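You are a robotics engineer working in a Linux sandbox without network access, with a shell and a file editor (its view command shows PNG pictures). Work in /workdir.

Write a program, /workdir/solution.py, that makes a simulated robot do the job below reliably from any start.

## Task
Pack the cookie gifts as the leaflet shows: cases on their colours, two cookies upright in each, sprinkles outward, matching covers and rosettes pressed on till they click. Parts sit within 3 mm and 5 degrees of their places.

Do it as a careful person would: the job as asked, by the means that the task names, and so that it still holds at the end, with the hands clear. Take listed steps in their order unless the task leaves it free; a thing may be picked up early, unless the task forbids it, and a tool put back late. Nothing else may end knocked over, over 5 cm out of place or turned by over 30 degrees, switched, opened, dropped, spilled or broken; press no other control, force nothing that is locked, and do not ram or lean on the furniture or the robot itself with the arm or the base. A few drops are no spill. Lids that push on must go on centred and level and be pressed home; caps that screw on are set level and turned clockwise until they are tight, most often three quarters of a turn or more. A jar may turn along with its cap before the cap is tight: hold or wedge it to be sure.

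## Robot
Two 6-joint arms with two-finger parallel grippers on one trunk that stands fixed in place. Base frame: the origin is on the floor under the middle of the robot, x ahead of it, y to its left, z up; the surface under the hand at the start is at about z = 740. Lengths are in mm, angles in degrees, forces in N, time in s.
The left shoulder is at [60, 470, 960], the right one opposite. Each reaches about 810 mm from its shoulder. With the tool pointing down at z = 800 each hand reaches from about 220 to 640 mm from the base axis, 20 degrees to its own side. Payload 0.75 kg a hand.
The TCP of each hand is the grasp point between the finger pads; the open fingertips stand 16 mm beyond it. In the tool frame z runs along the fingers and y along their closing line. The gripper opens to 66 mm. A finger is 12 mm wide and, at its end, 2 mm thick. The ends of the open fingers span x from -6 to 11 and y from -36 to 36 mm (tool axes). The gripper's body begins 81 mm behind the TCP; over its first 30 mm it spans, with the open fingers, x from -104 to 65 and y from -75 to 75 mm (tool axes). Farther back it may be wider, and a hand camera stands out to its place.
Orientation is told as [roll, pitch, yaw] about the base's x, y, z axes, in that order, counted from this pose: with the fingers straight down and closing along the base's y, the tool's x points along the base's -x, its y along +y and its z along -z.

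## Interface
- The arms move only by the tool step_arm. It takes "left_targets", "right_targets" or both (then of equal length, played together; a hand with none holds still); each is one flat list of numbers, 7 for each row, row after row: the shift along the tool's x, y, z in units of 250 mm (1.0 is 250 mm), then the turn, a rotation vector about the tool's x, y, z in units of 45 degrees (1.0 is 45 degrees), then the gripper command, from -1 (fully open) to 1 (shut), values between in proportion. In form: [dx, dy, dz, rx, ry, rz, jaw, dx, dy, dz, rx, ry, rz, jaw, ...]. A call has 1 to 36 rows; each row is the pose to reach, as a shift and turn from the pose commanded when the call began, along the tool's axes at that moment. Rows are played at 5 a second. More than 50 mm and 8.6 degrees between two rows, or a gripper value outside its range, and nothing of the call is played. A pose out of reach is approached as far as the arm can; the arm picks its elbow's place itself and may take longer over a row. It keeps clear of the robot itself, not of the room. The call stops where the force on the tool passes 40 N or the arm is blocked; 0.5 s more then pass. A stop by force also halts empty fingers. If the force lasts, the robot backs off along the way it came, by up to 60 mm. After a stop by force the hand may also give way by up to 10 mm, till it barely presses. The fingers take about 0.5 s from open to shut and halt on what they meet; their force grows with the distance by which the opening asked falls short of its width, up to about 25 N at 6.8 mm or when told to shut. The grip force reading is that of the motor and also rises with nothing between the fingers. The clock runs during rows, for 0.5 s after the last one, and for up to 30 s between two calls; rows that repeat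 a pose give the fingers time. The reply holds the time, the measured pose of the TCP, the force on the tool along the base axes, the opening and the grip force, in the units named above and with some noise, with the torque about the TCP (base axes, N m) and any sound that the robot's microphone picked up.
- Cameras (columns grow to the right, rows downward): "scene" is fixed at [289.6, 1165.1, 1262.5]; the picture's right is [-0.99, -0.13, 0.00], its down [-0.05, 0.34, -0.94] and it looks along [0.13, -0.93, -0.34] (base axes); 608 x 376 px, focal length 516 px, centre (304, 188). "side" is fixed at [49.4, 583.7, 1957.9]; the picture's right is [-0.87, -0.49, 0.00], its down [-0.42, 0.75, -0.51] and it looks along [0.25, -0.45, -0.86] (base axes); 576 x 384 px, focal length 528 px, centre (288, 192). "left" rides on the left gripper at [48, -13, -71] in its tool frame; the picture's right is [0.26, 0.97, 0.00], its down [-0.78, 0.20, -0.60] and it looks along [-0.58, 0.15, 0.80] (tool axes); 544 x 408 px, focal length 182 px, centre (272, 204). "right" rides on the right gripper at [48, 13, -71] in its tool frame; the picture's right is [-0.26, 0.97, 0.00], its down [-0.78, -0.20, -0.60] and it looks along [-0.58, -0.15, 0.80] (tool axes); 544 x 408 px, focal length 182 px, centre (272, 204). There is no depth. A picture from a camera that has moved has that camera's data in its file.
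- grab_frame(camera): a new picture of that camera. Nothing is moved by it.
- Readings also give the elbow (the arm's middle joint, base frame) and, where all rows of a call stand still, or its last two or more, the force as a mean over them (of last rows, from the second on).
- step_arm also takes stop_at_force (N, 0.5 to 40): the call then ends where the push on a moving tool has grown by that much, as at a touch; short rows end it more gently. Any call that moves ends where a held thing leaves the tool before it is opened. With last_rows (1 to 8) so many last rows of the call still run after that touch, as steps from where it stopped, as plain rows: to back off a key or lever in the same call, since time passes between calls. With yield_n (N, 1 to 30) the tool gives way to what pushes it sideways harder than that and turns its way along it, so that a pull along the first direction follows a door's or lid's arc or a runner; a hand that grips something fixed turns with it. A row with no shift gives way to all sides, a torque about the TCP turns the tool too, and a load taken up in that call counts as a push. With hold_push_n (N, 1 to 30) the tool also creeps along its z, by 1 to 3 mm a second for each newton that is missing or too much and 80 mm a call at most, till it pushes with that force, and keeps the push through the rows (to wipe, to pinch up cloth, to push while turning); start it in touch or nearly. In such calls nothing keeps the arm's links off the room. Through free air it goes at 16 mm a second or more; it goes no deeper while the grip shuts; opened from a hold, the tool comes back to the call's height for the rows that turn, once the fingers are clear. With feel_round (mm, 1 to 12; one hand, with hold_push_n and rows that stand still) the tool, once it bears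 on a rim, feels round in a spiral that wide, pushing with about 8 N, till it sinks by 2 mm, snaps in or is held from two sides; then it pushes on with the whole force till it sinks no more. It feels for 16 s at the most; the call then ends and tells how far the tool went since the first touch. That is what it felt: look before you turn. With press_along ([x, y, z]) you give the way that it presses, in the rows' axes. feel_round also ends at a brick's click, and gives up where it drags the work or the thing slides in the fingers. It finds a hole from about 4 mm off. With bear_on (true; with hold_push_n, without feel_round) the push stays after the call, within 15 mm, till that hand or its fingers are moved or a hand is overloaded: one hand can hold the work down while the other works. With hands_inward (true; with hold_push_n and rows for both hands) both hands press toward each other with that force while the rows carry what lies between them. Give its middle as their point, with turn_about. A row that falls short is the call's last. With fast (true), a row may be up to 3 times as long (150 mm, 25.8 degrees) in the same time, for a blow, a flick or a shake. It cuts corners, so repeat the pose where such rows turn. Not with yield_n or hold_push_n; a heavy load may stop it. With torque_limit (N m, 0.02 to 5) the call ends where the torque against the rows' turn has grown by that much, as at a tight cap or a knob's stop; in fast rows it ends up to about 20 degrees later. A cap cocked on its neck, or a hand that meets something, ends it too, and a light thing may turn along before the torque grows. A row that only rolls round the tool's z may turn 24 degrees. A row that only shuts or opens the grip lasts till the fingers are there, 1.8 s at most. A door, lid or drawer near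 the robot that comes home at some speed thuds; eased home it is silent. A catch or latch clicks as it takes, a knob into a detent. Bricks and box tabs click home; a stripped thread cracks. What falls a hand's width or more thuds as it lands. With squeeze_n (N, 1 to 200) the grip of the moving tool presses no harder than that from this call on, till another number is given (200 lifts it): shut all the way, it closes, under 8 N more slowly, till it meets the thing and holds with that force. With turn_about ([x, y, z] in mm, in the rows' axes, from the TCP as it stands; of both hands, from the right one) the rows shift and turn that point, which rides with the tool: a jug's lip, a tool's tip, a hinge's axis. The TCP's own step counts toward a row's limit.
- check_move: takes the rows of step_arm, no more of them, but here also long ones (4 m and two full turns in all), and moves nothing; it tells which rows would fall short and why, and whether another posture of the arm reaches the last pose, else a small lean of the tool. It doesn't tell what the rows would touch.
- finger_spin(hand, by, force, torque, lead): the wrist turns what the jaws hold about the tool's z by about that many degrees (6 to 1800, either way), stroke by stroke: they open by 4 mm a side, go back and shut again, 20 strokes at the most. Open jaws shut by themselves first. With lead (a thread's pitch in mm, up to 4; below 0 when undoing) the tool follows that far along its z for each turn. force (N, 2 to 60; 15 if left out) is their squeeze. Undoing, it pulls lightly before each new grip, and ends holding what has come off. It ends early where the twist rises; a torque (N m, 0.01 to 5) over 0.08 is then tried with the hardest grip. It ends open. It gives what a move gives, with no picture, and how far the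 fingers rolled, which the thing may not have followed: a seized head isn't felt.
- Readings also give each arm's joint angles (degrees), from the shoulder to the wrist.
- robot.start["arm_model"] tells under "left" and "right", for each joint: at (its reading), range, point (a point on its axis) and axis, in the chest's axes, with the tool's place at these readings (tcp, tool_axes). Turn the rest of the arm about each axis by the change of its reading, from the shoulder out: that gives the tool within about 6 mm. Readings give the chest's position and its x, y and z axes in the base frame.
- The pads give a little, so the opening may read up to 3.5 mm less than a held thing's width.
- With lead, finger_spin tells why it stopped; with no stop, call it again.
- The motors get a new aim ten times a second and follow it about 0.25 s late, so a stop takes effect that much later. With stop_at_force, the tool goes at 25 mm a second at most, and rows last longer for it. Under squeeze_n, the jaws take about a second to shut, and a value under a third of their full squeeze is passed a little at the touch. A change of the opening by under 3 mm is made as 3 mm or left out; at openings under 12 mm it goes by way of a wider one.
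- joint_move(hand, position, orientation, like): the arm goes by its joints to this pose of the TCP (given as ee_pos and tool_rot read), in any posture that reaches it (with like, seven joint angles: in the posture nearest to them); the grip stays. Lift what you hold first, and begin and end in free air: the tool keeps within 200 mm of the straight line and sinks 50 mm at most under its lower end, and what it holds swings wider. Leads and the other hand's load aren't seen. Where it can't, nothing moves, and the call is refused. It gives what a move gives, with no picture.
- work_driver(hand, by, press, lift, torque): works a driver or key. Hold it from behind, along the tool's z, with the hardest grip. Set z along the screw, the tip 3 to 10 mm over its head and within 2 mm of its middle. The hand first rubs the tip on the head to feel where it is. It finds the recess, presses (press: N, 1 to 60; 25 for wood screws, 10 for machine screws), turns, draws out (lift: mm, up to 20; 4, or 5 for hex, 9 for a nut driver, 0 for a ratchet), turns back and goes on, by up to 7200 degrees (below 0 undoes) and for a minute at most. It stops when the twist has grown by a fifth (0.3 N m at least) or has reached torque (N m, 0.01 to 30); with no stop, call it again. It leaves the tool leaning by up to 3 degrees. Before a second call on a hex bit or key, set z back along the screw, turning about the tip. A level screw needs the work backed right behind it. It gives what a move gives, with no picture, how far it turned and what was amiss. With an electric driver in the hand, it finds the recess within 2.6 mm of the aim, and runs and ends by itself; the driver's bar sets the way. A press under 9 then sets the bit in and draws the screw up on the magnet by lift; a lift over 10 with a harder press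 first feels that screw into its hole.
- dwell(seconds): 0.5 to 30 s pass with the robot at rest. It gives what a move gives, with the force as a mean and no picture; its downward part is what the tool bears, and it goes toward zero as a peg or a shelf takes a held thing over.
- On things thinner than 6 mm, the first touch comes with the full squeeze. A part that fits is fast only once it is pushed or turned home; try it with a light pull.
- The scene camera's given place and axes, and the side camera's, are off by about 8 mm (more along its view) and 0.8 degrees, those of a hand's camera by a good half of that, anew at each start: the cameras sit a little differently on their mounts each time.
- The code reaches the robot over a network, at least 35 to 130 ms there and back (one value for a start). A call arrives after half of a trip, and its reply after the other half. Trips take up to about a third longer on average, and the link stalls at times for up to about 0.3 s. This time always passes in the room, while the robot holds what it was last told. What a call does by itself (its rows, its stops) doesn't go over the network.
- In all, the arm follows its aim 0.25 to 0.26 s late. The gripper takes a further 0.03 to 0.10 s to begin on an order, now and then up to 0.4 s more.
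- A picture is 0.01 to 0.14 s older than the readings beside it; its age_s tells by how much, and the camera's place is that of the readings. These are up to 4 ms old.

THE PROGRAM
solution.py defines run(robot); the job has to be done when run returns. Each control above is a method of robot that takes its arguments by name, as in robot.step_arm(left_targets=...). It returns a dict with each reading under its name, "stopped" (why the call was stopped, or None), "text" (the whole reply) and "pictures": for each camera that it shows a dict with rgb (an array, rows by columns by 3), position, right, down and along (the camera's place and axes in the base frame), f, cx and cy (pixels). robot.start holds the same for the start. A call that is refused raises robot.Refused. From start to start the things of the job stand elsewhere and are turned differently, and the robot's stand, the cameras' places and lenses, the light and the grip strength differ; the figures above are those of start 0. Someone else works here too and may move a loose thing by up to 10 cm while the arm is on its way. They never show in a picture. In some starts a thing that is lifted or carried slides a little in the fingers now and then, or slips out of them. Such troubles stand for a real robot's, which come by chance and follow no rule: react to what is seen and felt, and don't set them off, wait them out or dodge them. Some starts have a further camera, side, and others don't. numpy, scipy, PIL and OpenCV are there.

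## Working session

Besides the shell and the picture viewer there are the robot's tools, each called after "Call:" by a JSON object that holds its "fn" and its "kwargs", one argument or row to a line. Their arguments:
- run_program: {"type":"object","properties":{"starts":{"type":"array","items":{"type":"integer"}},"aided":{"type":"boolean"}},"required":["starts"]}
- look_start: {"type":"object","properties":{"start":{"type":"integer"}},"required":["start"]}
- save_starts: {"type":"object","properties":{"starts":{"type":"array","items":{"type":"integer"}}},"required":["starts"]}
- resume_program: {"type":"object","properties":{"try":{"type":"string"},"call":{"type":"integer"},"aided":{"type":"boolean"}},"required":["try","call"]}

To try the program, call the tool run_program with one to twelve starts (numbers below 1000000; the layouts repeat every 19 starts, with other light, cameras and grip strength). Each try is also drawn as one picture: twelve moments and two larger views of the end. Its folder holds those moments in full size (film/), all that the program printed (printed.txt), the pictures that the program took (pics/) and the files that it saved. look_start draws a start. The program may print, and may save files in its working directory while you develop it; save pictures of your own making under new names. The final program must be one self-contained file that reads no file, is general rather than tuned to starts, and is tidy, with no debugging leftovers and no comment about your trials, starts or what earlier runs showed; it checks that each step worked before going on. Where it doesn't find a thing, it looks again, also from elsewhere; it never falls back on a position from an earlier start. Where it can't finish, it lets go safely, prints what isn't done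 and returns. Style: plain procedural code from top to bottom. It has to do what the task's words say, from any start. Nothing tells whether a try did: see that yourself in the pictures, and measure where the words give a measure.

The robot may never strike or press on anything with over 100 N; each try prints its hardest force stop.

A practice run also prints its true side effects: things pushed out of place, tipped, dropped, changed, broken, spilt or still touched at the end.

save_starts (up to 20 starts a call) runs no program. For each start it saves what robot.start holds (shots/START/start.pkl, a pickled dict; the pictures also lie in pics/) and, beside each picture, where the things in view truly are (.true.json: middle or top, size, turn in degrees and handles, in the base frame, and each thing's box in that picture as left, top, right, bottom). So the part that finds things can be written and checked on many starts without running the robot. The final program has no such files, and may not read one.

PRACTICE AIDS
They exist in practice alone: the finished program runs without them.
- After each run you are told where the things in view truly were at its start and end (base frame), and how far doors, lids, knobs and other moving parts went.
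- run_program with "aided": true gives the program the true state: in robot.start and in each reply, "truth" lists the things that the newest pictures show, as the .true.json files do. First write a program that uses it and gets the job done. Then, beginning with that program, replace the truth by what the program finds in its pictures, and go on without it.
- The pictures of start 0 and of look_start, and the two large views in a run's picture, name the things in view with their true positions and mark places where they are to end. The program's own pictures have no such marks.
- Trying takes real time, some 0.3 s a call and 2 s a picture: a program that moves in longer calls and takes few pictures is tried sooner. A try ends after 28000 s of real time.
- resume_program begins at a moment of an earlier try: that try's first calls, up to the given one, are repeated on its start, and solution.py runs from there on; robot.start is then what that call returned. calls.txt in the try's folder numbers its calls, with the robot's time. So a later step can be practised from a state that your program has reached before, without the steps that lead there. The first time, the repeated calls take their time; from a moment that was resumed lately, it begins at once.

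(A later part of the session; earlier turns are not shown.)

```bash
cd /workdir && cat src/c_shapes.py src/d_vision.py
```

```text
# ---------------------------------------------------------------- what the things look like
# A shape has edge points, convex solids that hide what is behind them, and coloured patches
# on its top. Its origin is the middle of its underside, and x is its long axis.

COLOURS = ("pink", "red", "teal")
TABLE_Z, BOARD_Z = 740.0, 748.0
BOARD_SIZE = (340.0, 860.0)
POCKET_X = {"pink": -92.0, "red": 0.0, "teal": 92.0}
POCKET_FLOOR, STAND_TOP = 12.0, 19.8
CASE_LEDGE, CASE_TOP, SLOT_Y, SLOT_FLOOR = 16.1, 24.0, 13.5, 3.0
COVER_TOP = 47.5
COOKIE_RADIUS, RACK_PITCH, RACK_COOKIE_Z = 27.0, 36.0, 32.0

# How red, green and blue rise across an edge toward its inner side; "any" takes every change.
CONTRAST = {"white": (0, .5, .5), "dark": (-.33, -.33, -.33), "wood": (.8, 0, -.8), "teal": (-1, .6, .4),
            "red": (1, -1, 0), "pink": (.2, -1, .8), "gold": (.5, 0, -1), "any": (0, 0, 0)}


def line(a, b, inward, contrast, spacing=3.5):
    a, b = np.array(a, float), np.array(b, float)
    count = max(2, round(norm(b - a) / spacing))
    return [np.r_[a + (b - a) * (k + 0.7) / (count + 0.4), unit(b - a), inward, CONTRAST[contrast]]
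            for k in range(count)]


def rectangle(length, width, z, contrast, inward=1, x=0.0, y=0.0, spacing=3.5):
    a, b, edges = length / 2, width / 2, []
    for s in (-1, 1):
        edges += line((x - a, y + s * b, z), (x + a, y + s * b, z), (0, -s * inward, 0), contrast, spacing)
        edges += line((x + s * a, y - b, z), (x + s * a, y + b, z), (-s * inward, 0, 0), contrast, spacing)
    return edges


def circle(radius, z, contrast, count):
    rays = [np.array([np.cos(a), np.sin(a), 0]) for a in np.arange(count) * 2 * np.pi / count]
    return [np.r_[radius * r + (0, 0, z), -r[1], r[0], 0, -r, CONTRAST[contrast]] for r in rays]


def rounded(place, radius, angles, contrast):
    """Points of a surface that curves about the place's y; they are edges only where seen at a graze."""
    rays = [(place @ spin(y=-angle))[:3, 0] for angle in angles]
    return [np.r_[place[:3, 3] + radius * ray, 0, 0, 0, -ray, CONTRAST[contrast]] for ray in rays]


def box(length, width, bottom, top, x=0.0, y=0.0):
    return np.array(list(itertools.product((x - length / 2, x + length / 2), (y - width / 2, y + width / 2),
                                           (bottom, top))))


def walls(outer, inner, bottom, top, x=0.0):
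    thick, middle = np.subtract(outer, inner) / 2, np.add(outer, inner) / 4
    return ([box(outer[0], thick[1], bottom, top, x, s * middle[1]) for s in (-1, 1)]
            + [box(thick[0], outer[1], bottom, top, x + s * middle[0]) for s in (-1, 1)])


def patches(colour, z, xs, ys):
    return [(colour, z, x, y) for x in xs for y in ys]


def shape(edges, solids=(), marks=(), period=180):
    edges = np.array(edges)
    corners = np.concatenate([edges[:, :3], *solids])
    planes = [np.resize(np.unique(ConvexHull(s).equations.round(6), axis=0), (12, 4)) for s in solids]
    return dict(points=edges[:, :3], along=edges[:, 3:6], inward=edges[:, 6:9], contrast=edges[:, 9:],
                solids=np.reshape(planes, (-1, 12, 4)), patches=marks, period=period,
                low=corners.min(0), high=corners.max(0))


def board_shape():
    return shape(rectangle(*BOARD_SIZE, 0, "wood", spacing=10), [box(*BOARD_SIZE, -8, 0)])


def stand_shape():
    edges = rectangle(290, 84, STAND_TOP, "any", spacing=6) + rectangle(290, 84, 0, "dark", spacing=6)
    solids, marks = [box(290, 84, 0, POCKET_FLOOR)], []
    for colour, x in POCKET_X.items():
        edges += rectangle(73.1, 53.4, STAND_TOP, "any", x=x, spacing=4.5)
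        edges += rectangle(70.6, 51, POCKET_FLOOR + 0.7, colour, x=x, spacing=4.5)
        solids += walls((106, 84), (73.1, 53.4), 0, STAND_TOP, x)
        marks += patches(colour, 14, (x - 30, x, x + 30), (-20, 0, 20))
        marks += patches("wood", STAND_TOP, (x - 43, x, x + 43), (-33, 33))
    return shape(edges, solids, marks, 360)


def case_shape(colour):
    body, lip, hollow = (70.7, 50.8), (64.9, 45.3), (58, 38.1)
    edges = rectangle(*lip, CASE_TOP, "white") + rectangle(*hollow, CASE_TOP, "white", -1)
    edges += rectangle(*body, CASE_LEDGE, "any", spacing=5) + rectangle(*body, 0, "any", spacing=5)
    for s in (-1, 1):
        edges += line((-27, 7.9 * s, 19.5), (27, 7.9 * s, 19.5), (0, -s, 0), "white")
        for t in (-1, 1):
            corner = (s * body[0] / 2, t * body[1] / 2)
            edges += line((*corner, 0), (*corner, CASE_LEDGE), (-s, -t, 0), "any", 5)
    solids = walls(body, hollow, 0, CASE_LEDGE) + walls(lip, hollow, 0, CASE_TOP)
    solids += [box(58, 15.8, 0, 19.5), box(58, 38, 0, SLOT_FLOOR)]
    xs = (-24, -12, 0, 12, 24)
    marks = patches("white", 20, xs, (-4, 4)) + patches("white", 24, xs, (-21, 21))
    marks += patches("white", 24, (-31, 31), (-14, 0, 14)) + patches(colour, 20, xs, (-13.5, 13.5))
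    marks += patches(colour, 17, xs, (-24.5, 24.5)) + patches(colour, 17, (-34.5, 34.5), (-14, 0, 14))
    return shape(edges, solids, marks)


def cover_shape(colour):
    a, b, rim = 35.5, 25.6, 8.6
    edges = circle(3, COVER_TOP + 4.5, "white", 10)
    for s in (-1, 1):
        edges += line((-a, 6 * s, COVER_TOP), (a, 6 * s, COVER_TOP), (0, -s, 0), colour)
        edges += line((s * a, -6, COVER_TOP), (s * a, 6, COVER_TOP), (-s, 0, 0), "any", 2)
        for z, up in ((0, 1), (rim, -1)):
            edges += line((-a, s * b, z), (a, s * b, z), (0, 0, up), colour, 4.5)
        for t in (-1, 1):
            edges += line((s * a, 6 * t, rim), (s * a, 6 * t, COVER_TOP), (0, -t, 0), colour)
            for z, up in ((0, 1), (rim, -1)):
                edges += line((s * a, 7 * t, z), (s * a, b * t, z), (0, 0, up), colour)
    xs = (-31, -22, -13, 13, 22, 31)
    marks = patches(colour, 46, xs, (-3, 0, 3)) + patches("not " + colour, 46, xs, (-12, 12))
    marks += patches("white", 50, (0,), (-1, 0, 1))
    return shape(edges, [box(2 * a, 2 * b, 0, COVER_TOP)], marks)


def rack_shape():
    edges = rectangle(80, 110, 20, "any", spacing=5) + rectangle(80, 110, 0, "dark", spacing=5)
    marks = []
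    for y in (-RACK_PITCH, 0, RACK_PITCH):
        edges += rectangle(56, 10, 20, "dark", y=y)
        marks += patches("icing", 50, (-16, -8, 0, 8, 16), (y,))
        marks += patches("wood", 20, (-35, 35), (y - 12, y + 12))
    return shape(edges, [box(80, 110, 0, 20)], marks)


def cookie_shape():
    """Upright, with its sprinkles toward +y."""
    edges, hull = [], []
    for around in np.arange(0, 360, 5.0):
        rim = pose((0, 0, COOKIE_RADIUS), (0, around, 0)) @ pose((COOKIE_RADIUS - 3.5, 0, 0), (90, 0, 0))
        edges += rounded(rim @ shift(z=-0.8), 3.5, range(-90, 0, 15), "any")
        edges += rounded(rim @ shift(z=0.6), 3.5, range(0, 91, 15), "any")
        if around % 36 < 5:
            hull += list(carry(rim, [(1, 0, 2.5), (1, 0, -2.5)]))
    marks = patches("icing", 50, (-16, -8, 0, 8, 16), (-1.5, 1.5)) + patches("not icing", 50, (-12, 0, 12), (-11, 11))
    return shape(edges, [np.array(hull)], marks)


def rosette_shape():
    edges = circle(4, 14, "any", 14)
    for turn in range(0, 360, 45):
        for y in (-2.8, -0.9, 0.9, 2.8):
            edges += rounded(spin(z=turn) @ shift(15.4, y, 8), 2.6, range(-60, 61, 10), "gold")
        for s in (-1, 1):
            edges += line(*carry(spin(z=turn), [(15, 3.75 * s, 8), (18, 3.75 * s, 8), (0, -s, 0)]), "gold")
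    hull = [e[:3] for e in circle(14, 0, "any", 5) + circle(12, 13.5, "any", 5)]
    marks = [("gold", 8, *e[:2]) for e in circle(12, 0, "any", 12) + circle(7, 0, "any", 6)]
    marks += [("not gold", 4, *e[:2]) for e in circle(24, 0, "any", 12)]
    return shape(edges, [np.array(hull)], marks, 45)


FINGER_EDGES = (((8.39, 0.21, 16.39), (2.96, 0.08, 16.15), (0, 0, -1)),
                ((-2.87, 0.48, 12.15), (-21.48, 5.62, -39.94), (1, 0, 0)),
                ((9.16, 4.53, 11.36), (16.2, 19.17, -22.88), (-1, 0, 0)),
                ((8.27, 0.71, -21.99), (9.45, 6.65, -40.72), (1, 0, 0)),
                ((1.77, 6.15, -55.92), (12.71, 7.67, -55.52), (0, 0, -1)),
                ((-18.6, 7.77, -59.09), (-18.65, 7.8, -63.67), (1, 0, 0)))
FINGER_HULL = np.array([(-3.5, -0.3, 17), (9.5, -0.3, 17), (-3.5, 3.5, 17), (9.5, 3.5, 17),
                        (-34, 7, -66), (22, 7, -66), (-34, 44, -66), (29, 44, -66), (-9, 0.2, -22), (9, 0.2, -22)])
TIPS = shift(3, 0, 16)                              # the middle between the fingertips, in the tool's frame


def fingers_shape(width):
    """Both fingers at this opening, in the tool's frame."""
    edges, solids = [], []
    for s in (-1, 1):
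        flip, half = np.array([1, s, 1]), np.array([0, width / 2, 0])
        for a, b, inward in FINGER_EDGES:
            edges += line((a + half) * flip, (b + half) * flip, inward, "dark", 1.2)
        solids.append((FINGER_HULL + half) * flip)
    return shape(edges), shape(edges, solids)["solids"]


# ---------------------------------------------------------------- fitting shapes to pictures

BOARD_COLOUR = np.array([200.0, 165.0, 120.0])


def look(hand):
    """A new view from this hand's camera."""
    arm = ARM[hand]
    picture = ROBOT["link"].grab_frame(camera=hand)["pictures"][hand]
    return dict(hand=hand, q=inverse(hand, camera_pose(picture) @ inv(arm["given_mount"])),
                image=np.asarray(picture["rgb"], np.float32) * arm["gain"].astype(np.float32),
                focal=picture["f"], centre=np.array([picture["cx"], picture["cy"]]) - 0.5,
                fingers=fingers_shape(arm["width"]))


def view_tool(view):
    return forward(view["hand"], view["q"] + ARM[view["hand"]]["offset"])


def view_camera(view):
    return view_tool(view) @ ARM[view["hand"]]["mount"]


def project(view, points):
    return points[..., :2] / np.maximum(points[..., 2:], 1e-3) * view["focal"] + view["centre"]


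def in_picture(view, points, margin=3):
    pixels = project(view, points)
    size = np.array(view["image"].shape[1::-1])
    return (points[..., 2] > 15) & np.all((pixels > margin) & (pixels < size - 1 - margin), -1)


def hidden(points, solids):
    """Which points (camera frame) lie behind one of the solids (planes in the camera frame)."""
    slope = (points @ solids[..., :3].reshape(-1, 3).T).reshape(len(points), *solids.shape[:2])
    reach = -(solids[..., 3] + 0.1) / np.where(abs(slope) < 1e-9, 1e-9, slope)
    enter = np.where(slope < 0, reach, 0).max(2, initial=0)
    leave = np.where(slope < 0, 1, reach).min(2, initial=1)
    return (enter < leave).any(1)


def blockers(view, things):
    """The solids of the fingers and of these things, in the view's camera frame."""
    camera = view_camera(view)
    return np.concatenate([view["fingers"][1] @ ARM[view["hand"]]["mount"]]
                          + [t["shape"]["solids"] @ inv(t["pose"]) @ camera for t in things])


def finger_mask(view):
    if "mask" not in view:
        height, width = view["image"].shape[:2]
        grid = np.stack(np.meshgrid(np.arange(1.5, width, 4), np.arange(1.5, height, 4)), -1)
        rays = np.c_[(grid.reshape(-1, 2) - view["centre"]) / view["focal"], np.ones(grid.size // 2)]
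        mask = hidden(rays * 500, blockers(view, [])).reshape(grid.shape[:2])
        view["mask"] = cv2.resize(mask.astype(np.float32), (width, height))
    return view["mask"]


def sample(image, pixels):
    pixels = pixels.astype(np.float32)
    return cv2.remap(image, pixels[..., 0], pixels[..., 1], cv2.INTER_LINEAR, borderMode=cv2.BORDER_REPLICATE)


def outline(view, form, seen, solids):
    """The visible edge points of a shape at a pose in the camera frame: numbers, pixels, normals."""
    points = carry(seen, form["points"])
    along, inward = form["along"] @ seen[:3, :3].T, form["inward"] @ seen[:3, :3].T
    smooth = ~along.any(1)
    along[smooth] = np.cross(inward[smooth], unit(points[smooth]))
    ids = np.flatnonzero(in_picture(view, points) & (~smooth | (abs(np.sum(inward * unit(points), 1)) < 0.09)))
    ids = ids[~hidden(points[ids], np.concatenate([solids, form["solids"] @ inv(seen)]))]
    pixels = project(view, points[ids])
    along, inward = (project(view, points[ids] + 0.1 * way[ids]) - pixels for way in (along, inward))
    normals = unit(along[:, ::-1] * (-1, 1))
    return ids, pixels, normals * np.where(np.sum(inward * normals, 1) < 0, -1, 1)[:, None]


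def find_edges(view, contrast, pixels, normals, radius):
    """How far along each normal the best matching edge lies; NaN where there is none."""
    step = max(0.5, radius / 16)
    count = int(round(radius / step)) + 2
    offsets = np.arange(-count, count + 1) * step
    spots = pixels[:, None] + offsets[:, None] * normals[:, None]
    across = normals[:, None, ::-1] * (-1, 1) * max(1, step)
    values = sum(sample(view["image"], spots + k * across) for k in (-1, 0, 1)) / 3
    change = values[:, 4:] - values[:, :-4]
    strength = np.where(contrast.any(1)[:, None], np.sum(change * contrast[:, None], 2), 0.58 * norm(change))
    strength /= values.mean((1, 2))[:, None] + 25
    if radius > 12 and view.get("masked", True):
        covered = sample(finger_mask(view), spots)
        strength *= (covered[:, 4:] + covered[:, :-4]) < 0.01
    low, mid, high, offsets = strength[:, :-2], strength[:, 1:-1], strength[:, 2:], offsets[3:-3]
    peaks = np.where((mid > low) & (mid >= high) & (mid > 0.06), np.minimum(mid, 0.35), 0)
    best = np.arange(len(pixels)), np.argmax(peaks * np.exp(-0.85 * (offsets / radius) ** 2), 1)
    between = (low[best] - high[best]) / np.minimum(low[best] - 2 * mid[best] + high[best], -1e-9)
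    return np.where(peaks[best] > 0, offsets[best[1]] + 0.5 * step * between, np.nan)


def match(view, form, seen, solids, radius):
    """Edge offsets of a shape (pixels), and how they change with a twist of the shape."""
    ids, pixels, normals = outline(view, form, seen, solids)
    if not len(ids):
        return np.zeros(0), np.zeros((0, 6))
    points = carry(seen, form["points"][ids])
    pull = np.c_[normals, -np.sum(normals * points[:, :2], 1) / points[:, 2]] * view["focal"] / points[:, 2:]
    pull = pull @ seen[:3, :3]
    return (find_edges(view, form["contrast"][ids], pixels, normals, radius),
            np.c_[pull, np.radians(np.cross(form["points"][ids], pull))])


def adjust(sightings, poses_of, spread, radii, x=None):
    """Fits the unknowns x (expected 0, give or take spread) to the edges in the pictures.

    sightings lists (view, shape, hiding solids); poses_of(x) gives each shape's pose in its camera's
    frame. Returns x, its covariance, and for each sighting how many edge points fit and are in view.
    """
    x = np.zeros(len(spread)) if x is None else x.copy()
    prior = np.diag(1 / np.square(spread))
    for radius in radii:
        poses = np.array(poses_of(x))
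        steps = np.array([np.linalg.inv(poses) @ poses_of(x + 0.01 * e) for e in np.eye(len(x))])
        chain = np.concatenate([steps[..., :3, 3], np.degrees(steps[..., [2, 0, 1], [1, 2, 0]])], -1) / 0.01
        found = [match(view, form, seen, solids, radius) for (view, form, solids), seen in zip(sightings, poses)]
        offsets = np.concatenate([f[0] for f in found])
        slopes = np.concatenate([f[1] @ chain[:, k].T for k, f in enumerate(found)])
        good, step = ~np.isnan(offsets), np.zeros(len(x))
        for scale in radius * np.array([0.6, 0.4, 0.25, 0.18]):
            rest = offsets[good] - slopes[good] @ step
            weighed = slopes[good].T / (1 + (rest / scale) ** 2) ** 2 / (2.5 * scale) ** 2
            information = weighed @ slopes[good] + prior
            step = np.linalg.solve(information, weighed @ offsets[good] - prior @ x)
        x += step
    fits = [(np.sum(abs(f[0] - f[1] @ chain[:, k].T @ step) < 1.0), len(f[0])) for k, f in enumerate(found)]
    return x, np.linalg.inv(information), np.array(fits)


# ---------------------------------------------------------------- calibration

def calibrate_mount(hand, view):
    """Finds the camera's true place on the hand from the outline of the fingers."""
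    form, given = view["fingers"][0], ARM[hand]["given_mount"]
    spread = np.array([3, 3, 6, 0.35, 0.35, 0.35])
    sighting, results = [(dict(view, masked=False), form, form["solids"])], []
    for start in itertools.product((-4, 0, 4), (-4, 0, 4), (-7, 0, 7), (0,), (0,), (0,)):
        x, _, fits = adjust(sighting, lambda x: [inv(given @ twist(x))], spread, (24, 12, 6, 3, 2.5),
                            np.array(start, float))
        results.append((fits[0, 0], list(x)))
    ARM[hand]["mount"] = ARM[hand]["finger_mount"] = given @ twist(max(results)[1])
    return max(results)


def nudged(thing, step):
    """The thing's pose after a small step in its free directions."""
    full = np.zeros(6)
    full[thing["free"]] = step
    return thing["pose"] @ twist(full)


def calibrate_arms(views, things, radii, slack):
    """Fits the joint offsets of both arms and the poses of these things to all views at once."""
    arm_spread = np.array([1.5, 1.5, 1.5, 3, 3, 3, 0.3, 0.3, 0.3, 0.15, 0.15, 0.15])
    spread = np.concatenate([arm_spread, arm_spread] + [np.array(slack)[t["free"]] for t in things])
    cuts = np.cumsum([12, 12] + [len(t["free"]) for t in things])[:-1]
    sightings = [(v, t["shape"], blockers(v, [o for o in things if o is not t])) for v in views for t in things]

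    def poses_of(x):
        parts = np.split(x, cuts)
        arms = dict(zip(HANDS, parts))
        places = [nudged(t, step) for t, step in zip(things, parts[2:])]
        cameras = [forward(v["hand"], v["q"] + arms[v["hand"]][:6]) @ ARM[v["hand"]]["finger_mount"]
                   @ twist(arms[v["hand"]][6:]) for v in views]
        return [inv(camera) @ place for camera in cameras for place in places]

    x = np.zeros(len(spread))
    for k, hand in enumerate(HANDS):
        x[12 * k:12 * k + 12] = np.r_[ARM[hand]["offset"], untwist(inv(ARM[hand]["finger_mount"]) @ ARM[hand]["mount"])]
    x, _, fits = adjust(sightings, poses_of, spread, radii, x)
    parts = np.split(x, cuts)
    for hand, part in zip(HANDS, parts):
        ARM[hand].update(offset=part[:6], mount=ARM[hand]["finger_mount"] @ twist(part[6:]))
    for thing, step in zip(things, parts[2:]):
        thing["pose"] = nudged(thing, step)
    return fits.reshape(len(views), len(things), 2)


def board_colour(view, board):
    """The colour of the board's lit parts in this view."""
    grid = np.stack(np.meshgrid(np.arange(-160, 161, 8), np.arange(-420, 421, 8), 0), -1).reshape(-1, 3)
    points = carry(inv(view_camera(view)) @ board["pose"], grid)
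    pixels = project(view, points[in_picture(view, points)])[None]
    colours = sample(view["image"], pixels)[0][sample(finger_mask(view), pixels)[0] < 0.01]
    return np.median(colours[colours[:, 0] >= np.percentile(colours[:, 0], 40)], 0)
```

```bash
cd /workdir && cat src/e_search.py src/f_scene.py src/h_survey.py
```

```text
# ---------------------------------------------------------------- searching for things

def ramp(value, zero, one):
    return np.clip((value - zero) / (one - zero), 0, 1)


def colour_map(view, colour):
    """How much each pixel looks like this colour, from 0 to 1."""
    if "colours" not in view:
        r, g, b = cv2.split(cv2.GaussianBlur(view["image"], (0, 0), 0.6) + 4)
        hue = (g - b) / (abs(r - np.minimum(g, b)) + 2)
        rose = ramp(hue, 0.36, 0.22) * ramp(g / r, 0.92, 0.82) * ramp(r, 35, 55)
        view["colours"] = dict(
            white=ramp(np.minimum(b, g) / r, 0.7, 0.82) * ramp(g, 90, 140) * ramp(b / r, 1.2, 1.08),
            teal=ramp(g / r, 1.02, 1.15) * ramp(b / g, 1.08, 1.0),
            pink=rose * ramp(b / r, 0.3, 0.55), red=rose * ramp(b / r, 0.72, 0.45), rose=rose,
            wood=ramp(hue, 0.2, 0.33) * ramp(g / r, 0.92, 0.86),
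            icing=ramp(g / r, 0.85, 0.91) * ramp(b / g, 0.95, 0.88) * ramp(g, 110, 150),
            gold=ramp(b / r, 0.46, 0.34) * ramp(g / r, 0.45, 0.6))
    return 1 - view["colours"][colour[4:]] if colour.startswith("not ") else view["colours"][colour]


def plan_view(views, colour, z, corner, size, cell):
    """The colour map of a level plane, seen from above and averaged over the views."""
    total, weight = np.full(size[::-1], 0.003, np.float32), np.full(size[::-1], 0.01, np.float32)
    for view in views:
        plane = (inv(view_camera(view)) @ shift(*corner, z))[:3, [0, 1, 3]] * (cell, cell, 1)
        lens = np.array([[view["focal"], 0, view["centre"][0]], [0, view["focal"], view["centre"][1]], [0, 0, 1]])
        depth = plane[2, 0] * np.arange(size[0]) + plane[2, 1] * np.arange(size[1])[:, None] + plane[2, 2]
        value, clear = (cv2.warpPerspective(image, lens @ plane, size, flags=cv2.INTER_LINEAR | cv2.WARP_INVERSE_MAP)
                        for image in (colour_map(view, colour), 1 - finger_mask(view)))
        clear *= (depth > 20) * (250 / np.maximum(depth, 120)) ** 2
        total += value * clear
        weight += clear
    return total / weight


def likely_places(views, form, centre, half, z, count):
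    """The level poses within centre +- half at which the shape's patches match best."""
    cell = 2.5
    margin = int(max(np.hypot(x, y) for _, _, x, y in form["patches"]) / cell) + 2
    inner = (2 * np.array(half) / cell).astype(int)
    corner, size = np.subtract(centre, half) - margin * cell, tuple(int(n) for n in inner + 2 * margin)
    maps = {key: plan_view(views, key[0], z + key[1], corner, size, cell) for key in {p[:2] for p in form["patches"]}}
    yaws = np.arange(0, form["period"], min(7.5, 115 / margin))
    best, best_yaw = np.zeros(inner[::-1], np.float32), np.zeros(inner[::-1])
    for yaw in yaws:
        spots = np.round(carry(spin(z=yaw), [(*p[2:], 0) for p in form["patches"]]) / cell).astype(int) + margin
        score = sum(maps[p[:2]][j:j + inner[1], i:i + inner[0]] for p, (i, j, _) in zip(form["patches"], spots))
        best_yaw[score > best] = yaw
        best = np.maximum(best, score)
    places = []
    for _ in range(count):
        j, i = np.unravel_index(np.argmax(best), best.shape)
        places.append((best[j, i] / len(form["patches"]),
                       level(*(corner + (np.array([i, j]) + margin) * cell), z, best_yaw[j, i])))
        cv2.circle(best, (int(i), int(j)), 6, 0, -1)
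    return places


def refine(views, thing, others, reach=6.0, spread=(8, 8, 4, 6, 6, 10)):
    """The thing's pose fitted to its edges, the share of them that fit, and how many were in view."""
    sightings = [(view, thing["shape"], blockers(view, others)) for view in views]
    eyes = [inv(view_camera(view)) for view in views]
    depth = min(norm(carry(eye, thing["pose"][:3, 3])) for eye in eyes)
    radius = max(3.0, reach * views[0]["focal"] / depth)
    x, covariance, fits = adjust(sightings, lambda x: [eye @ nudged(thing, x) for eye in eyes],
                                 np.array(spread)[thing["free"]], np.geomspace(radius, 2.5, 5))
    fit, seen = fits.sum(0)
    return dict(pose=nudged(thing, x), share=fit / max(seen, 1), seen=seen, doubt=np.sqrt(np.diag(covariance)))


def colour_share(views, form, place, others):
    """How well the shape's patches that are in view show their colours, from 0 to 1."""
    values = []
    for view in views:
        points = carry(inv(view_camera(view)) @ place, [(x, y, z) for _, z, x, y in form["patches"]])
        clear = in_picture(view, points) & ~hidden(points, blockers(view, others))
        pixels = np.round(project(view, points)).astype(int)
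        values += [colour_map(view, form["patches"][k][0])[pixels[k, 1], pixels[k, 0]] for k in np.flatnonzero(clear)]
    return float(np.sum(values) + 0.5) / (len(values) + 1)


# ---------------------------------------------------------------- the scene

THINGS = {}
FLAT, ANY_WAY = [0, 1, 2, 5], [0, 1, 2, 3, 4, 5]    # the directions in which a fit may move a thing
LOOSE = ("case", "cover", "rosette")
LEAST_SCORE = {"stand": 1.1, "rack": 1.1, "case": 1.1, "cover": 1.1, "rosette": 1.1, "cookie": 1.0}


def add_thing(name, kind, form, place, colour=None, base=None):
    THINGS[name] = dict(name=name, kind=kind, colour=colour, shape=form, pose=place, base=base, free=FLAT, sure=True)
    return THINGS[name]


def of_kind(*kinds):
    return [t for t in THINGS.values() if t["kind"] in kinds]


def family(thing):
    """The thing and all that sits in it or on it."""
    return [thing] + [u for t in THINGS.values() if t["base"] == thing["name"] for u in family(t)]


def others(*things):
    return [t for t in THINGS.values() if t["kind"] != "board" and all(t["name"] != u["name"] for u in things)]


def relocate(thing, place):
    change = place @ inv(thing["pose"])
    for member in family(thing):
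        member["pose"] = change @ member["pose"]


def assembly(thing):
    """One shape for the thing's whole family."""
    parts = [(t["shape"], inv(thing["pose"]) @ t["pose"]) for t in family(thing)]
    form = dict(thing["shape"], patches=[], points=np.concatenate([carry(T, f["points"]) for f, T in parts]),
                contrast=np.concatenate([f["contrast"] for f, _ in parts]),
                solids=np.concatenate([f["solids"] @ inv(T) for f, T in parts]))
    for key in ("along", "inward"):
        form[key] = np.concatenate([f[key] @ T[:3, :3].T for f, T in parts])
    for k, (part, T) in enumerate(parts):
        for colour, z, x, y in part["patches"]:
            spot = carry(T, (x, y, z))
            spots_above = [carry(inv(U), spot) for _, U in parts[k + 1:]]
            if not any(np.all(abs(s[:2]) < f["high"][:2] + 2) for s, (f, _) in zip(spots_above, parts[k + 1:])):
                form["patches"].append((colour, round(spot[2]), *spot[:2]))
    return form


def footprint(thing, place):
    return carry(place, box(*(2 * thing["shape"]["high"][:2]), 0, 0))


def on_board(thing, place, margin=0.0):
    spots = carry(inv(THINGS["board"]["pose"]), footprint(thing, place))[:, :2]
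    return bool(np.all(abs(spots) < np.array(BOARD_SIZE) / 2 - margin))


def resting(thing, place):
    """The ways (pose, free directions) in which a thing may lie there: flat, or tipped over the board's edge."""
    flat, board = level(*place[:2, 3], BOARD_Z, yaw_of(place)), THINGS["board"]["pose"]
    local = carry(inv(board), flat[:3, 3])[:2]
    axis = np.argmax(abs(local) - np.array(BOARD_SIZE) / 2)
    beyond, outward = abs(local[axis]) - BOARD_SIZE[axis] / 2, board[:3, axis] * np.sign(local[axis])
    if beyond < -8 or thing["kind"] not in LOOSE:
        return [(flat, FLAT)]
    extent = max((footprint(thing, flat) - flat[:3, 3]) @ outward) if thing["kind"] != "rosette" else 15.0
    hinge = shift(*(flat[:3, 3] - beyond * outward))
    angle = np.degrees(np.arctan2(BOARD_Z - TABLE_Z, max(extent + beyond, 15)))
    ways = [(flat, FLAT)] * int(beyond < 8)
    ways += [(hinge @ pose(turn=np.cross((0, 0, angle), outward)) @ inv(hinge) @ flat, ANY_WAY)] * int(beyond < extent + 6)
    return ways + [(shift(z=TABLE_Z - BOARD_Z) @ flat, ANY_WAY)] * int(beyond > extent - 6)


def best_fit(views, thing, starts, **how):
    """The best of the fits that begin at these (pose, free directions), scored by edges and colours together."""
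    form, rest, fits = assembly(thing), others(*family(thing)), [dict(score=0)]
    for start, free in starts:
        fit = refine(views, dict(shape=form, pose=start, free=free), rest, **how)
        fit.update(free=free, colour=colour_share(views, form, fit["pose"], rest))
        fit["score"] = (fit["share"] + fit["colour"]) * min(1, fit["seen"] / (20 * len(views))) ** 0.5
        fits.append(fit)
    return max(fits, key=lambda f: f["score"])


def candidates(views, thing, centre, half, count):
    """Where near the centre the thing may lie; not where something else is known to be."""
    known = [t for t in others(*family(thing)) if t["sure"] and "held" not in t]
    places = [place for _, place in likely_places(views, assembly(thing), centre, half, BOARD_Z, count + 8)
              if distance_to(carry(place, [(0, 0, 8)]), known) > 10][:count]
    turns = (0, 15, 30) if thing["kind"] == "rosette" else (0,)
    return [way for place in places for turn in turns for way in resting(thing, place @ spin(z=turn))]


def accept(thing, fit):
    """Takes over a fit, if it is convincing; the thing's frame stays turned as it was, as far as it can."""
    say('fit', thing['name'], *((untwist(inv(thing['pose'])@fit['pose']@spin(z=wrap(yaw_of(fit["pose"]) - yaw_of(thing["pose"]),thing['shape']['period'])-yaw_of(fit["pose"]) + yaw_of(thing["pose"]))).round(1), 'share %.2f col %.2f n %d'%(fit['share'],fit['colour'],fit['seen'])) if 'pose' in fit else ()), '' if fit["score"] >= LEAST_SCORE[thing["kind"]] else 'BAD')  #dbg
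    if fit["score"] < LEAST_SCORE[thing["kind"]]:
        return False
    turned = yaw_of(fit["pose"]) - yaw_of(thing["pose"])
    relocate(thing, fit["pose"] @ spin(z=wrap(turned, thing["shape"]["period"]) - turned))
    thing["free"] = fit["free"]
    return True


def root_of(thing):
    return root_of(THINGS[thing["base"]]) if thing["base"] else thing


def locate(views, thing, half=14):
    """Finds a thing that stands on the table, at most half away from where it was."""
    near = candidates(views, thing, thing["pose"][:2, 3], (half, half), 2 if half < 30 else 4)
    return accept(thing, best_fit(views, thing, [(thing["pose"], thing["free"])] + near))


def locate_part(views, thing):
    """Finds any thing near where it was: a cookie by its rack, a gift by itself, as it has play in the stand."""
    root = root_of(thing)
    if root is thing or root["kind"] != "stand":
        return locate(views, root)
    case = next(t for t in of_kind("case") if t["colour"] == thing["colour"])
    before = case["pose"]
    near = likely_places(views, assembly(case), before[:2, 3], (9, 9), before[2, 3], 1)[0][1]
    if not accept(case, best_fit(views, case, [(before, FLAT), (near, FLAT)], reach=4)):
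        return False
    moved = shift(*(case["pose"] - before)[:3, 3])
    relocate(case, inv(moved) @ case["pose"])
    relocate(root, moved @ root["pose"])
    return True


def sprinkles_side(view, cookie):
    """Above zero where more pink specks show on the cookie's +y side than on the other."""
    r, g, b = cv2.split(view["image"])
    specks = ramp((b - g) / (r + 20), -0.03, 0.06) * ramp(r, 50, 90)
    counts = []
    for side in (1, -1):
        grid = np.stack(np.meshgrid(np.arange(-20, 21, 0.5), side * np.arange(3.5, 7, 0.5), (34, 40, 46)), -1)
        points = carry(inv(view_camera(view)) @ cookie["pose"], grid.reshape(-1, 3))
        counts.append(sample(specks, project(view, points)[None]).mean())
    say('sprinkles', np.round(counts,3))  #dbg
    return counts[0] - counts[1]


# ---------------------------------------------------------------- looking for things

# Where the left hand looks from: position, yaw, lean and the way it leans. The right hand mirrors it.
SURVEY = ((430, 200, 990, 60, 10, 0), (330, 330, 1000, 0, -10, 0), (540, 420, 1000, 0, 12, 0),
          (440, 120, 1010, 0, 3, -40), (540, 100, 960, -85, 20, -40), (400, 60, 980, -120, 5, -50))


def survey(lift=0.0):
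    """Views of the whole table from both hands."""
    views = []
    for hand in HANDS:
        s = SIDE[hand]
        set_jaw(hand, OPEN)
        for x, y, z, yaw, lean, toward in SURVEY:
            travel(hand, raised(hand, leaning(x, s * y, z + lift, s * yaw, lean, s * toward), 0))
            views.append(look(hand))
    return views


def calibrate(views):
    """Calibrates cameras, arms and colours on the fingers and the board."""
    own = {hand: [view for view in views if view["hand"] == hand] for hand in HANDS}
    for hand in HANDS:
        calibrate_mount(hand, own[hand][-1])
    board = add_thing("board", "board", board_shape(), level(450, 20, BOARD_Z, 0))
    for radii in ((90, 90, 60, 60, 40, 40, 25, 15), (15, 8, 4, 2.5)):
        calibrate_arms(views, [board], radii, (40, 80, 0.01, 0, 0, 2))
    for hand in HANDS:
        gain = BOARD_COLOUR / np.median([board_colour(view, board) for view in own[hand]], 0)
        ARM[hand]["gain"] = ARM[hand]["gain"] * gain
        for view in own[hand]:
            view["image"] *= gain.astype(np.float32)


def fit_anywhere(views, thing):
    return best_fit(views, thing, candidates(views, thing, THINGS["board"]["pose"][:2, 3], (260, 560), 3))


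def find_anywhere(views, *things):
    """Finds things on the whole table. Of two that look alike, the one that fits better is placed first."""
    for thing in things:
        thing["sure"] = False
    for thing in sorted(things, key=lambda t: -fit_anywhere(views, t)["score"]) if len(things) > 1 else things:
        thing["sure"] = accept(thing, fit_anywhere(views, thing))
    return all(thing["sure"] for thing in things)


def find_all(views):
    def new(name, kind, form, colour=None):
        return add_thing(name, kind, form, np.eye(4), colour)

    find_anywhere(views, new("stand", "stand", stand_shape()))
    for k in (1, 2):
        find_anywhere(views, new(f"rack {k}", "rack", rack_shape()))
    find_anywhere(views, *(new(colour + " case", "case", case_shape(colour), colour) for colour in COLOURS))
    calibrate_arms(views, [t for t in THINGS.values() if t["sure"]], (8, 5, 3, 2.5, 2.5), (10, 10, 0.01, 3, 3, 5))
    for k, rack in enumerate(of_kind("rack")):
        facing = rack["pose"] @ spin(z=180 * (rack["pose"][0, 1] > 0))
        for slot in (-1, 0, 1):
            add_thing(f"cookie {3 * k + slot + 2}", "cookie", cookie_shape(), facing @ shift(0, slot * RACK_PITCH, 5),
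                      base=rack["name"])
    find_anywhere(views, *(new(colour + " cover", "cover", cover_shape(colour), colour) for colour in COLOURS))
    for k in (1, 2, 3):
        find_anywhere(views, new(f"rosette {k}", "rosette", rosette_shape()))


def look_over(spot, height, yaw):
    """A view of a spot from the nearer hand, well above it."""
    hand = "left" if spot[1] > 0 else "right"
    toward = np.degrees(np.arctan2(*(spot[:2] - SHOULDER[hand][:2])[::-1]))
    travel(hand, raised(hand, leaning(*spot[:2], BOARD_Z + height, toward + yaw, 5, toward), 0))
    return look(hand)


def search(thing, views=()):
    """Looks for a thing that is not where it was: nearby first, then over the whole table."""
    views = list(views)
    if views and locate(views, thing, 130):
        return
    spot = thing["pose"][:3, 3]
    if locate([look_over(spot, 190, yaw) for yaw in (-50, 50)], thing, 170):
        return
    if not find_anywhere(survey(), thing) and not find_anywhere(survey(-60), thing):
        raise Trouble(f"the {thing['name']} is not to be found")
```

```bash
cd /workdir && cat src/g_motion.py src/i_handling.py
```

```text
# ---------------------------------------------------------------- moving clear of things

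HIGH_Z = 880.0                                      # an empty hand at this height passes over everything


def box_points(low, high, spacing):
    """Points on the surface of a box."""
    axes = [np.linspace(a, b, int((b - a) / spacing) + 2) for a, b in zip(low, high)]
    points = np.stack(np.meshgrid(*axes), -1).reshape(-1, 3)
    return points[np.any((points == low) | (points == high), 1)]


def finger_points(width):
    depths = np.array([0, 4, 8, 13, 19, 26, 34, 44, 56, 70, 83])[:, None, None] / 83
    rings = FINGER_HULL[:4] * (1 - depths) + FINGER_HULL[4:8] * depths
    points = np.concatenate([rings, (rings + rings[:, [1, 3, 0, 2]]) / 2]).reshape(-1, 3) + (0, width / 2, 0)
    return np.concatenate([points, points * (1, -1, 1)])


HAND_BODY = np.concatenate([box_points((-104, -75, -111), (65, 75, -81), 18),
                            box_points((30, -35, -100), (68, 35, -58), 18),
                            box_points((-104, -75, -200), (75, 75, -112), 40)])


def bulk(thing):
    return box_points(thing["shape"]["low"], thing["shape"]["high"], 12)


def distance_to(points, things):
    """How near the points come to any of the things."""
    least = 1000.0
    for thing in things:
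        local = carry(inv(thing["pose"]), points)
        local = local[norm(local - np.clip(local, thing["shape"]["low"], thing["shape"]["high"])) < 50]
        if len(local):
            solids = thing["shape"]["solids"]
            least = min(least, (solids[..., :3] @ local.T + solids[..., 3:]).max(1).min())
    return least


def room_for_body(T):
    """How far the gripper's body stays from the board, the things and the leaflet behind the board."""
    points = carry(T, HAND_BODY)
    x, y, z = carry(inv(THINGS["board"]["pose"]), points).T
    leaflet = np.maximum(BOARD_SIZE[0] / 2 + 60 + 0.45 * z - x, abs(y) - 260)
    return min(z.min(), leaflet.min(), distance_to(points, others()))


def room_for_hand(T, width, obstacles):
    return min(distance_to(carry(T, finger_points(width)), obstacles), room_for_body(T) - 8)


def leaning(x, y, z, yaw, lean=0.0, toward=0.0):
    """A tool pose whose fingers point down and by lean toward the given bearing."""
    return pose((x, y, z), carry(spin(z=toward), (0, -lean, 0))) @ spin(z=yaw) @ DOWN


def raised(hand, T, z):
    """The pose at no less than this height, drawn toward the shoulder as far as the arm's reach demands."""
    T = shift(z=max(z - T[2, 3], 0)) @ T
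    d = wrist_of(T) - SHOULDER[hand]
    excess = norm(d[:2]) - np.sqrt(REACH ** 2 - d[2] ** 2)
    return shift(*(-max(excess, 0) * unit(d[:2]))) @ T


def park(hand):
    travel(hand, leaning(260, SIDE[hand] * 490, 1000, 0))


def passes(hand, goals, load):
    """Whether hand and load clear everything between the first of these poses and the last."""
    points = np.concatenate([finger_points(ARM[hand]["width"]), carry(load["held"], bulk(load))])
    start, end = (inverse(hand, T) - ARM[hand]["offset"] for T in goals)
    for q in [start] + path_to(hand, start, end, 15):
        T = forward(hand, q + ARM[hand]["offset"])
        spots = carry(T, points)
        if spots[:, 2].min() < BOARD_Z + 12 or distance_to(spots, others(load)) < 12 or room_for_body(T) < 15:
            return False
    return True


def travel(hand, goal, load=None):
    """Moves to a pose over everything, once the other hand is away. A load is carried as low as may be."""
    other = HANDS[1 - HANDS.index(hand)]
    if SIDE[other] * tool_pose(other)[1, 3] < 400 and SIDE[hand] * goal[1, 3] < 400:
        park(other)
    ends = tool_pose(hand), goal
    far, turned = apart(*ends)
    if far < 25 and turned < 15:
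        return move(hand, goal, stride=12)
    z = HIGH_Z
    if load:
        z = next((z for z in np.arange(min(T[2, 3] for T in ends), 940, 10)
                  if passes(hand, [raised(hand, T, z) for T in ends], load)), 940)
    return move(hand, *[raised(hand, T, z) for T in ends if T[2, 3] < z - 2], goal, stride=28 if load else 38)


# ---------------------------------------------------------------- choosing how to take a thing

# The height of the fingertips over a thing's underside, the opening on the way there, and its width.
GRIP_Z = {"case": 10.5, "cookie": 39.0, "cover": 20.0, "rosette": 2.5, "stand": 13.0}
OPENING = {"case": 66.0, "cookie": 20.0, "cover": 66.0, "rosette": 52.0, "stand": 38.0}
WIDTH = {"case": 50.8, "cookie": 8.3, "cover": 51.2, "rosette": 34.0, "stand": 18.5}
STEP_BACK = 55.0                                    # from a grasp to where the hand looks at it


def grasp_at(z, turn, lean, roll=0.0, x=0.0, y=0.0):
    """The tool in a thing's frame: turned about the vertical, leaning about its closing line, rolled across it."""
    rise = 6.5 * abs(np.sin(np.radians(lean))) + 22 * abs(np.sin(np.radians(roll)))
    return shift(x, y, z + rise) @ spin(z=turn) @ spin(x=roll) @ spin(y=lean) @ DOWN @ inv(TIPS)


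def true_grasps(kind):
    """Grasps with the pads flat on the thing, and what each costs."""
    turns = range(0, 360, 45 if kind == "rosette" else 180)
    return [(abs(lean), grasp_at(GRIP_Z[kind], turn, lean)) for turn in turns for lean in range(-28, 29, 4)]


def rough_grasps(kind):
    """Grasps that reach farther; the thing turns to the pads as they close."""
    if kind == "rosette":
        return [(abs(lean), grasp_at(GRIP_Z[kind], turn, lean))
                for turn in range(0, 360, 15) for lean in range(-44, 45, 4)]
    low, most = (5, 8) if kind == "case" else (16, 26)
    return [(abs(lean) + 1.2 * abs(skew) + 2 * abs(roll) + 0.5 * abs(x),
             grasp_at(low, turn + skew, lean, roll, x, 0.08 * roll * np.cos(np.radians(turn))))
            for turn in (0, 180) for skew in (0, -9, 9, -18, 18) for roll in (0, -8, 8, -14, 14, -20, 20, -26, 26)
            for x in (0, -14, 14) for lean in range(-48, 49, 6) if abs(roll) <= most and abs(skew) + abs(roll) < 27]


def effort(hand, T):
    """What it costs to work at a pose and a step back from it: the straighter the arm, the less exact it is."""
    if not (reachable(hand, T) and reachable(hand, T @ shift(z=-STEP_BACK))):
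        return np.inf
    return 0.6 * max(norm(wrist_of(T) - SHOULDER[hand]) - 560, 0)


def plan_placing(thing, place, targets):
    """The cheapest way (cost, hand, grasp, target) to take a thing from a place straight to one of the targets."""
    ways = []
    for hand in HANDS:
        for cost, grasp in true_grasps(thing["kind"]):
            cost += effort(hand, place @ grasp)
            for target in targets if cost < np.inf else ():
                roll = inverse(hand, place @ grasp)[5] - inverse(hand, target @ grasp)[5]
                ways.append((cost + effort(hand, target @ grasp) + 0.02 * abs(roll), hand, grasp, target))
    obstacles = [t for t in others(thing) if t["name"] != thing["base"]]
    for cost, hand, grasp, target in sorted((w for w in ways if w[0] < np.inf), key=lambda w: w[0])[:80]:
        if room_for_hand(place @ grasp, OPENING[thing["kind"]], obstacles) > 3 and room_for_body(target @ grasp) > 6:
            return cost, hand, grasp, target
    return np.inf, None, None, None


def free_spots(thing, keep_clear):
    """Level poses on the board with some room around them, and how much; the nearest first."""
    board, around, spots = THINGS["board"]["pose"], others(thing) + keep_clear, []
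    for x, y in itertools.product(np.arange(-125, 60, 15), np.arange(-400, 401, 20)):
        spot = carry(board, (x, y, 0))
        spots.append((norm(spot[:2] - thing["pose"][:2, 3]) + 0.5 * x, tuple(spot)))
    for _, spot in sorted(spots):
        if distance_to(np.add([spot], (0, 0, 8)), around) > 30:
            for turn in (0,) if thing["kind"] == "rosette" else (0, 30, -30, 60, -60, 90):
                place = level(*spot, yaw_of(thing["pose"]) + turn)
                if on_board(thing, place, 3):
                    yield place, distance_to(carry(place, bulk(thing)), around)


def squared(thing, held):
    """The thing's pose in the tool's frame once it has turned and moved to lie flat between the pads."""
    middle = carry(held, (0, 0, GRIP_Z[thing["kind"]]))
    turn = np.cross(held[:3, 1], (0, np.sign(held[1, 1]), 0)) * (thing["kind"] != "rosette")
    return pose(middle * (1, 0, 1), unit(turn) * np.degrees(np.arcsin(norm(turn)))) @ shift(*-middle) @ held


def plan_fetching(thing, targets, keep_clear):
    """A way (hand, grasp, spot) to take a thing to a free spot from which it can go straight to a target."""
    opening, ways = OPENING[thing["kind"]], []
    for hand in HANDS:
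        costs = [(cost + effort(hand, thing["pose"] @ grasp), grasp) for cost, grasp in rough_grasps(thing["kind"])]
        grasps = (way for way in sorted(costs, key=lambda way: way[0])
                  if way[0] < np.inf and room_for_hand(thing["pose"] @ way[1], opening, others(thing)) > 2)
        ways += [(cost, hand, grasp) for cost, grasp in itertools.islice(grasps, 4)]
    ways.sort(key=lambda way: way[0])
    spots = list(free_spots(thing, keep_clear))
    for limit, gap in ((20, 26), (35, 20), (50, 12), (1000, 12)):
        for spot in (place for place, room in spots if room > gap):
            for cost, hand, grasp in ways:
                T = spot @ inv(squared(thing, inv(grasp)))
                if cost - ways[0][0] + effort(hand, T) < limit and room_for_hand(T, opening, others(thing)) > 5:
                    if not targets or plan_placing(thing, spot, targets)[0] < limit + 10:
                        return hand, grasp, spot
                    break
    raise Trouble(f"there is no way to fetch the {thing['name']}")


# ---------------------------------------------------------------- taking and placing things

COOKIE_JAW = 6.9                                    # holds a cookie with a quarter of the force that breaks it
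# Heights over its seat: a held thing clears the gifts beside it, and it is about to touch the seat's rim.
CLEAR_Z = {"case": 40.0, "cookie": 64.0, "cover": 64.0, "rosette": 40.0}
ENTRY_Z = {"case": 12.0, "cookie": 25.0, "cover": 12.0, "rosette": 9.0}
RELEASE = {"case": 66.0, "cookie": 14.0, "cover": 66.0, "rosette": 46.0, "stand": 38.0}
GIVE = {"case": 0.52, "cover": 0.7}                 # the thing's share in what it and the pads give in a grip


def approach(hand, thing, grasp):
    """Brings the open fingers round a thing, looking at it on the way."""
    planned = thing["pose"]
    if thing["kind"] == "cookie":
        set_jaw(hand, 0)                            # the gripper counts its steps from here
    set_jaw(hand, OPENING[thing["kind"]])
    travel(hand, planned @ grasp @ shift(z=-STEP_BACK))
    for back in (26, 0):
        view = look(hand)
        if not locate_part([view], thing):
            search(root_of(thing), [view])
        far, turned = apart(planned, thing["pose"])
        if far > 12 or turned > 25:
            raise Trouble(f"the {thing['name']} has moved")
        if thing["kind"] == "cookie" and back: sprinkles_side(view, thing)  #dbg
        goal = thing["pose"] @ grasp @ shift(z=-back)
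        if back:
            move(hand, goal, stride=12)
        else:
            e = settle(hand, goal, TIPS[:3, 3], 1.0)
            say('at grasp', e)  #dbg


def close_on(hand, thing):
    set_jaw(hand, COOKIE_JAW if thing["kind"] == "cookie" else 0)
    say('closed', ARM[hand]['width'], ARM[hand]['grip'])  #dbg
    if not holds(hand, thing):
        raise Trouble(f"the fingers missed the {thing['name']}")


def holds(hand, thing):
    width = WIDTH[thing["kind"]]
    return 0.83 * width < ARM[hand]["width"] < width + 4


def find_held(hand, thing):
    """Looks at how the thing sits in the fingers, where it can only slide and swing. Returns the view."""
    view, kind = look(hand), thing["kind"]
    if not holds(hand, thing):
        raise Trouble(f"the {thing['name']} is no longer in the fingers")
    thing["pose"] = view_tool(view) @ squared(thing, thing["held"])
    narrow = np.array([1, 1 - GIVE.get(kind, 0) * (1 - ARM[hand]["width"] / WIDTH[kind]), 1])
    form = dict(thing["shape"], points=thing["shape"]["points"] * narrow,
                solids=thing["shape"]["solids"] / np.r_[narrow, 1])
    spread = (3, 3, 3, 4, 4, 6) if kind == "rosette" else (3, 0.3, 3, 0.15, 4, 0.4)
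    fit = best_fit([view], dict(thing, shape=form), [(thing["pose"], ANY_WAY)], reach=4, spread=spread)
    say('held', untwist(inv(thing['pose'])@fit['pose']).round(1), 'share %.2f col %.2f n %d'%(fit['share'],fit['colour'],fit['seen']), 'w', ARM[hand]['width'])  #dbg
    if kind == "cookie": return view  #dbg
    thing.update(pose=fit["pose"], held=inv(view_tool(view)) @ fit["pose"])
    return view


def pick(hand, thing, grasp):
    approach(hand, thing, grasp)
    close_on(hand, thing)
    thing.update(held=squared(thing, inv(tool_pose(hand)) @ thing["pose"]), base=None, hand=hand)
    move(hand, raised(hand, tool_pose(hand), tool_pose(hand)[2, 3] + 30), stride=8)
    find_held(hand, thing)


def let_go(hand, thing):
    """Opens the fingers, draws them back and returns a view of the thing."""
    thing["pose"] = tool_pose(hand) @ thing.pop("held")
    set_jaw(hand, RELEASE[thing["kind"]])
    move(hand, tool_pose(hand) @ shift(z=-STEP_BACK), stride=12)
    return look(hand)


def set_down(hand, thing, spot):
    travel(hand, shift(z=18) @ spot @ inv(thing["held"]), thing)
    find_held(hand, thing)
    move(hand, shift(z=-0.5) @ spot @ inv(thing["held"]), stride=5, free=False)
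    view = let_go(hand, thing)
    thing.update(pose=level(*thing["pose"][:2, 3], BOARD_Z, yaw_of(thing["pose"])), free=FLAT)
    if not locate([view], thing):
        search(thing, [view])


def fetch(thing, targets, keep_clear):
    hand, grasp, spot = plan_fetching(thing, targets, keep_clear)
    say('FETCH', thing['name'], hand, 'lean %.0f' % (180 - tilt_of(grasp)), spot[:2, 3], round(yaw_of(spot)))  #dbg
    pick(hand, thing, grasp)
    set_down(hand, thing, spot)


def lookout(hand, thing, base, seat):
    """The tool pose beside and over the seat from which the held thing hides the least of the base."""
    target, view, ways = base["pose"] @ seat, look(hand), []
    form = assembly(base)
    near = norm(form["points"][:, :2] - seat[:2, 3]) < 60
    for x, y in itertools.product((0, -25, 25, -50, 50), (0, -60, 60)):
        place = target @ shift(x, y, CLEAR_Z[thing["kind"]])
        T = place @ inv(thing["held"])
        if reachable(hand, T) and room_for_body(T) > 8 and distance_to(carry(place, bulk(thing)), others(thing)) > 7:
            view["q"] = inverse(hand, T) - ARM[hand]["offset"]
            solids = blockers(view, others(thing, *family(base)) + [dict(thing, pose=place)])
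            seen = near[outline(view, form, inv(view_camera(view)) @ base["pose"], solids)[0]].sum()
            ways.append((seen - 0.3 * np.hypot(x, y) - effort(hand, T @ shift(z=STEP_BACK / 2)), len(ways), T))
    say('lookout', len(ways), round(max(ways)[0]), (inv(target) @ max(ways)[2] @ thing['held'])[:2, 3])  #dbg
    return max(ways)[2]


def off_seat(hand, thing, base, seat):
    """How the held thing lies from its seat, both seen in one picture."""
    view = find_held(hand, thing)
    fitted = THINGS[base["base"]] if base["kind"] == "cover" else base
    before = untwist(inv(base["pose"] @ seat) @ thing["pose"]).round(1)  #dbg
    accept(fitted, best_fit([view], fitted, [(fitted["pose"], FLAT)], reach=2, spread=(0.3, 0.3, 0.3, 0, 0, 0.15)))
    say('  OFF', before, untwist(inv(base["pose"] @ seat) @ thing["pose"]).round(1)); truth(thing, base)  #dbg
    return untwist(inv(base["pose"] @ seat) @ thing["pose"])


def line_up(hand, thing, base, seat):
    """Holds the thing just over the rim of its seat."""
    for _ in range(4):
        goal = shift(z=ENTRY_Z[thing["kind"]]) @ base["pose"] @ seat @ inv(thing["held"])
        e = settle(hand, goal, thing["held"][:3, 3])
        say('settled', e)  #dbg
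        off = off_seat(hand, thing, base, seat)
        if norm(off[:2]) < 0.7 and abs(off[5]) < 1.2 and abs(off[4]) < 2:
            return


def press_home(hand, goal):
    """Presses down ever harder, until the catch clicks."""
    ROBOT["heard"] = ""
    for depth in (0, 3, 6, 9, 12):
        r = move(hand, shift(z=-depth) @ goal, stride=25 if depth else 4, free=False)
        say('press', depth, r[hand + '_ft_force'], (tool_pose(hand)[:3, 3] - goal[:3, 3]).round(1), ROBOT['heard'])  #dbg
        if "click" in ROBOT["heard"]:
            return True
    return False


def insert(hand, thing, base, seat):
    """Lowers the held thing into its seat, and checks that it stays there."""
    kind = thing["kind"]
    for attempt in range(3):
        travel(hand, lookout(hand, thing, base, seat), thing)
        if not locate_part([find_held(hand, thing)], base):
            raise Trouble(f"the {base['name']} is not where it was")
        goal = base["pose"] @ seat @ inv(thing["held"])
        move(hand, shift(z=CLEAR_Z[kind]) @ goal, shift(z=ENTRY_Z[kind] + 8) @ goal, stride=15)
        line_up(hand, thing, base, seat)
        goal = shift(*(base["pose"] @ seat - tool_pose(hand) @ thing["held"])[:3, 3]) @ tool_pose(hand)
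        if kind in ("cover", "rosette"):
            home = press_home(hand, goal)
            off_seat(hand, thing, base, seat)
        else:
            move(hand, shift(z=-0.5) @ goal, stride=4, free=False)
            off = off_seat(hand, thing, base, seat)
            home = off[2] < 8 if kind == "cookie" else off[2] < 3.5 and abs(off[4]) < 3
        if home:
            break
        move(hand, shift(z=CLEAR_Z[kind]) @ goal, stride=8, free=False)
    else:
        raise Trouble(f"the {thing['name']} does not go into its place")
    view = let_go(hand, thing)
    thing.update(pose=base["pose"] @ seat)
    locate_part([view], base)
    thing.update(pose=base["pose"] @ seat)
    fit = best_fit([view], thing, [(thing["pose"], ANY_WAY)], reach=4, spread=(3, 3, 3, 4, 4, 4))
    say('PLACED', thing['name'], untwist(inv(thing['pose'])@fit['pose']).round(1), 'share %.2f col %.2f n %d'%(fit['share'],fit['colour'],fit['seen'])); truth(thing, base)  #dbg
    thing.update(base=base["name"], free=FLAT)


def deliver(thing, base, seats):
    """Brings a thing to one of the seats on its base, by way of a free spot if it lies awkwardly."""
    targets = [base["pose"] @ seat for seat in seats]
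    cost, hand, grasp, target = plan_placing(thing, thing["pose"], targets)
    if thing["kind"] in LOOSE and (cost > 45 or thing["free"] != FLAT):
        fetch(thing, targets, [])
        cost, hand, grasp, target = plan_placing(thing, thing["pose"], targets)
    if hand is None:
        raise Trouble(f"the {thing['name']} is out of reach")
    say('DELIVER', thing['name'], hand, 'lean %.0f cost %.0f' % (180 - tilt_of(grasp), cost))  #dbg
    seat = inv(base["pose"]) @ target
    pick(hand, thing, grasp)
    insert(hand, thing, base, seat)
```

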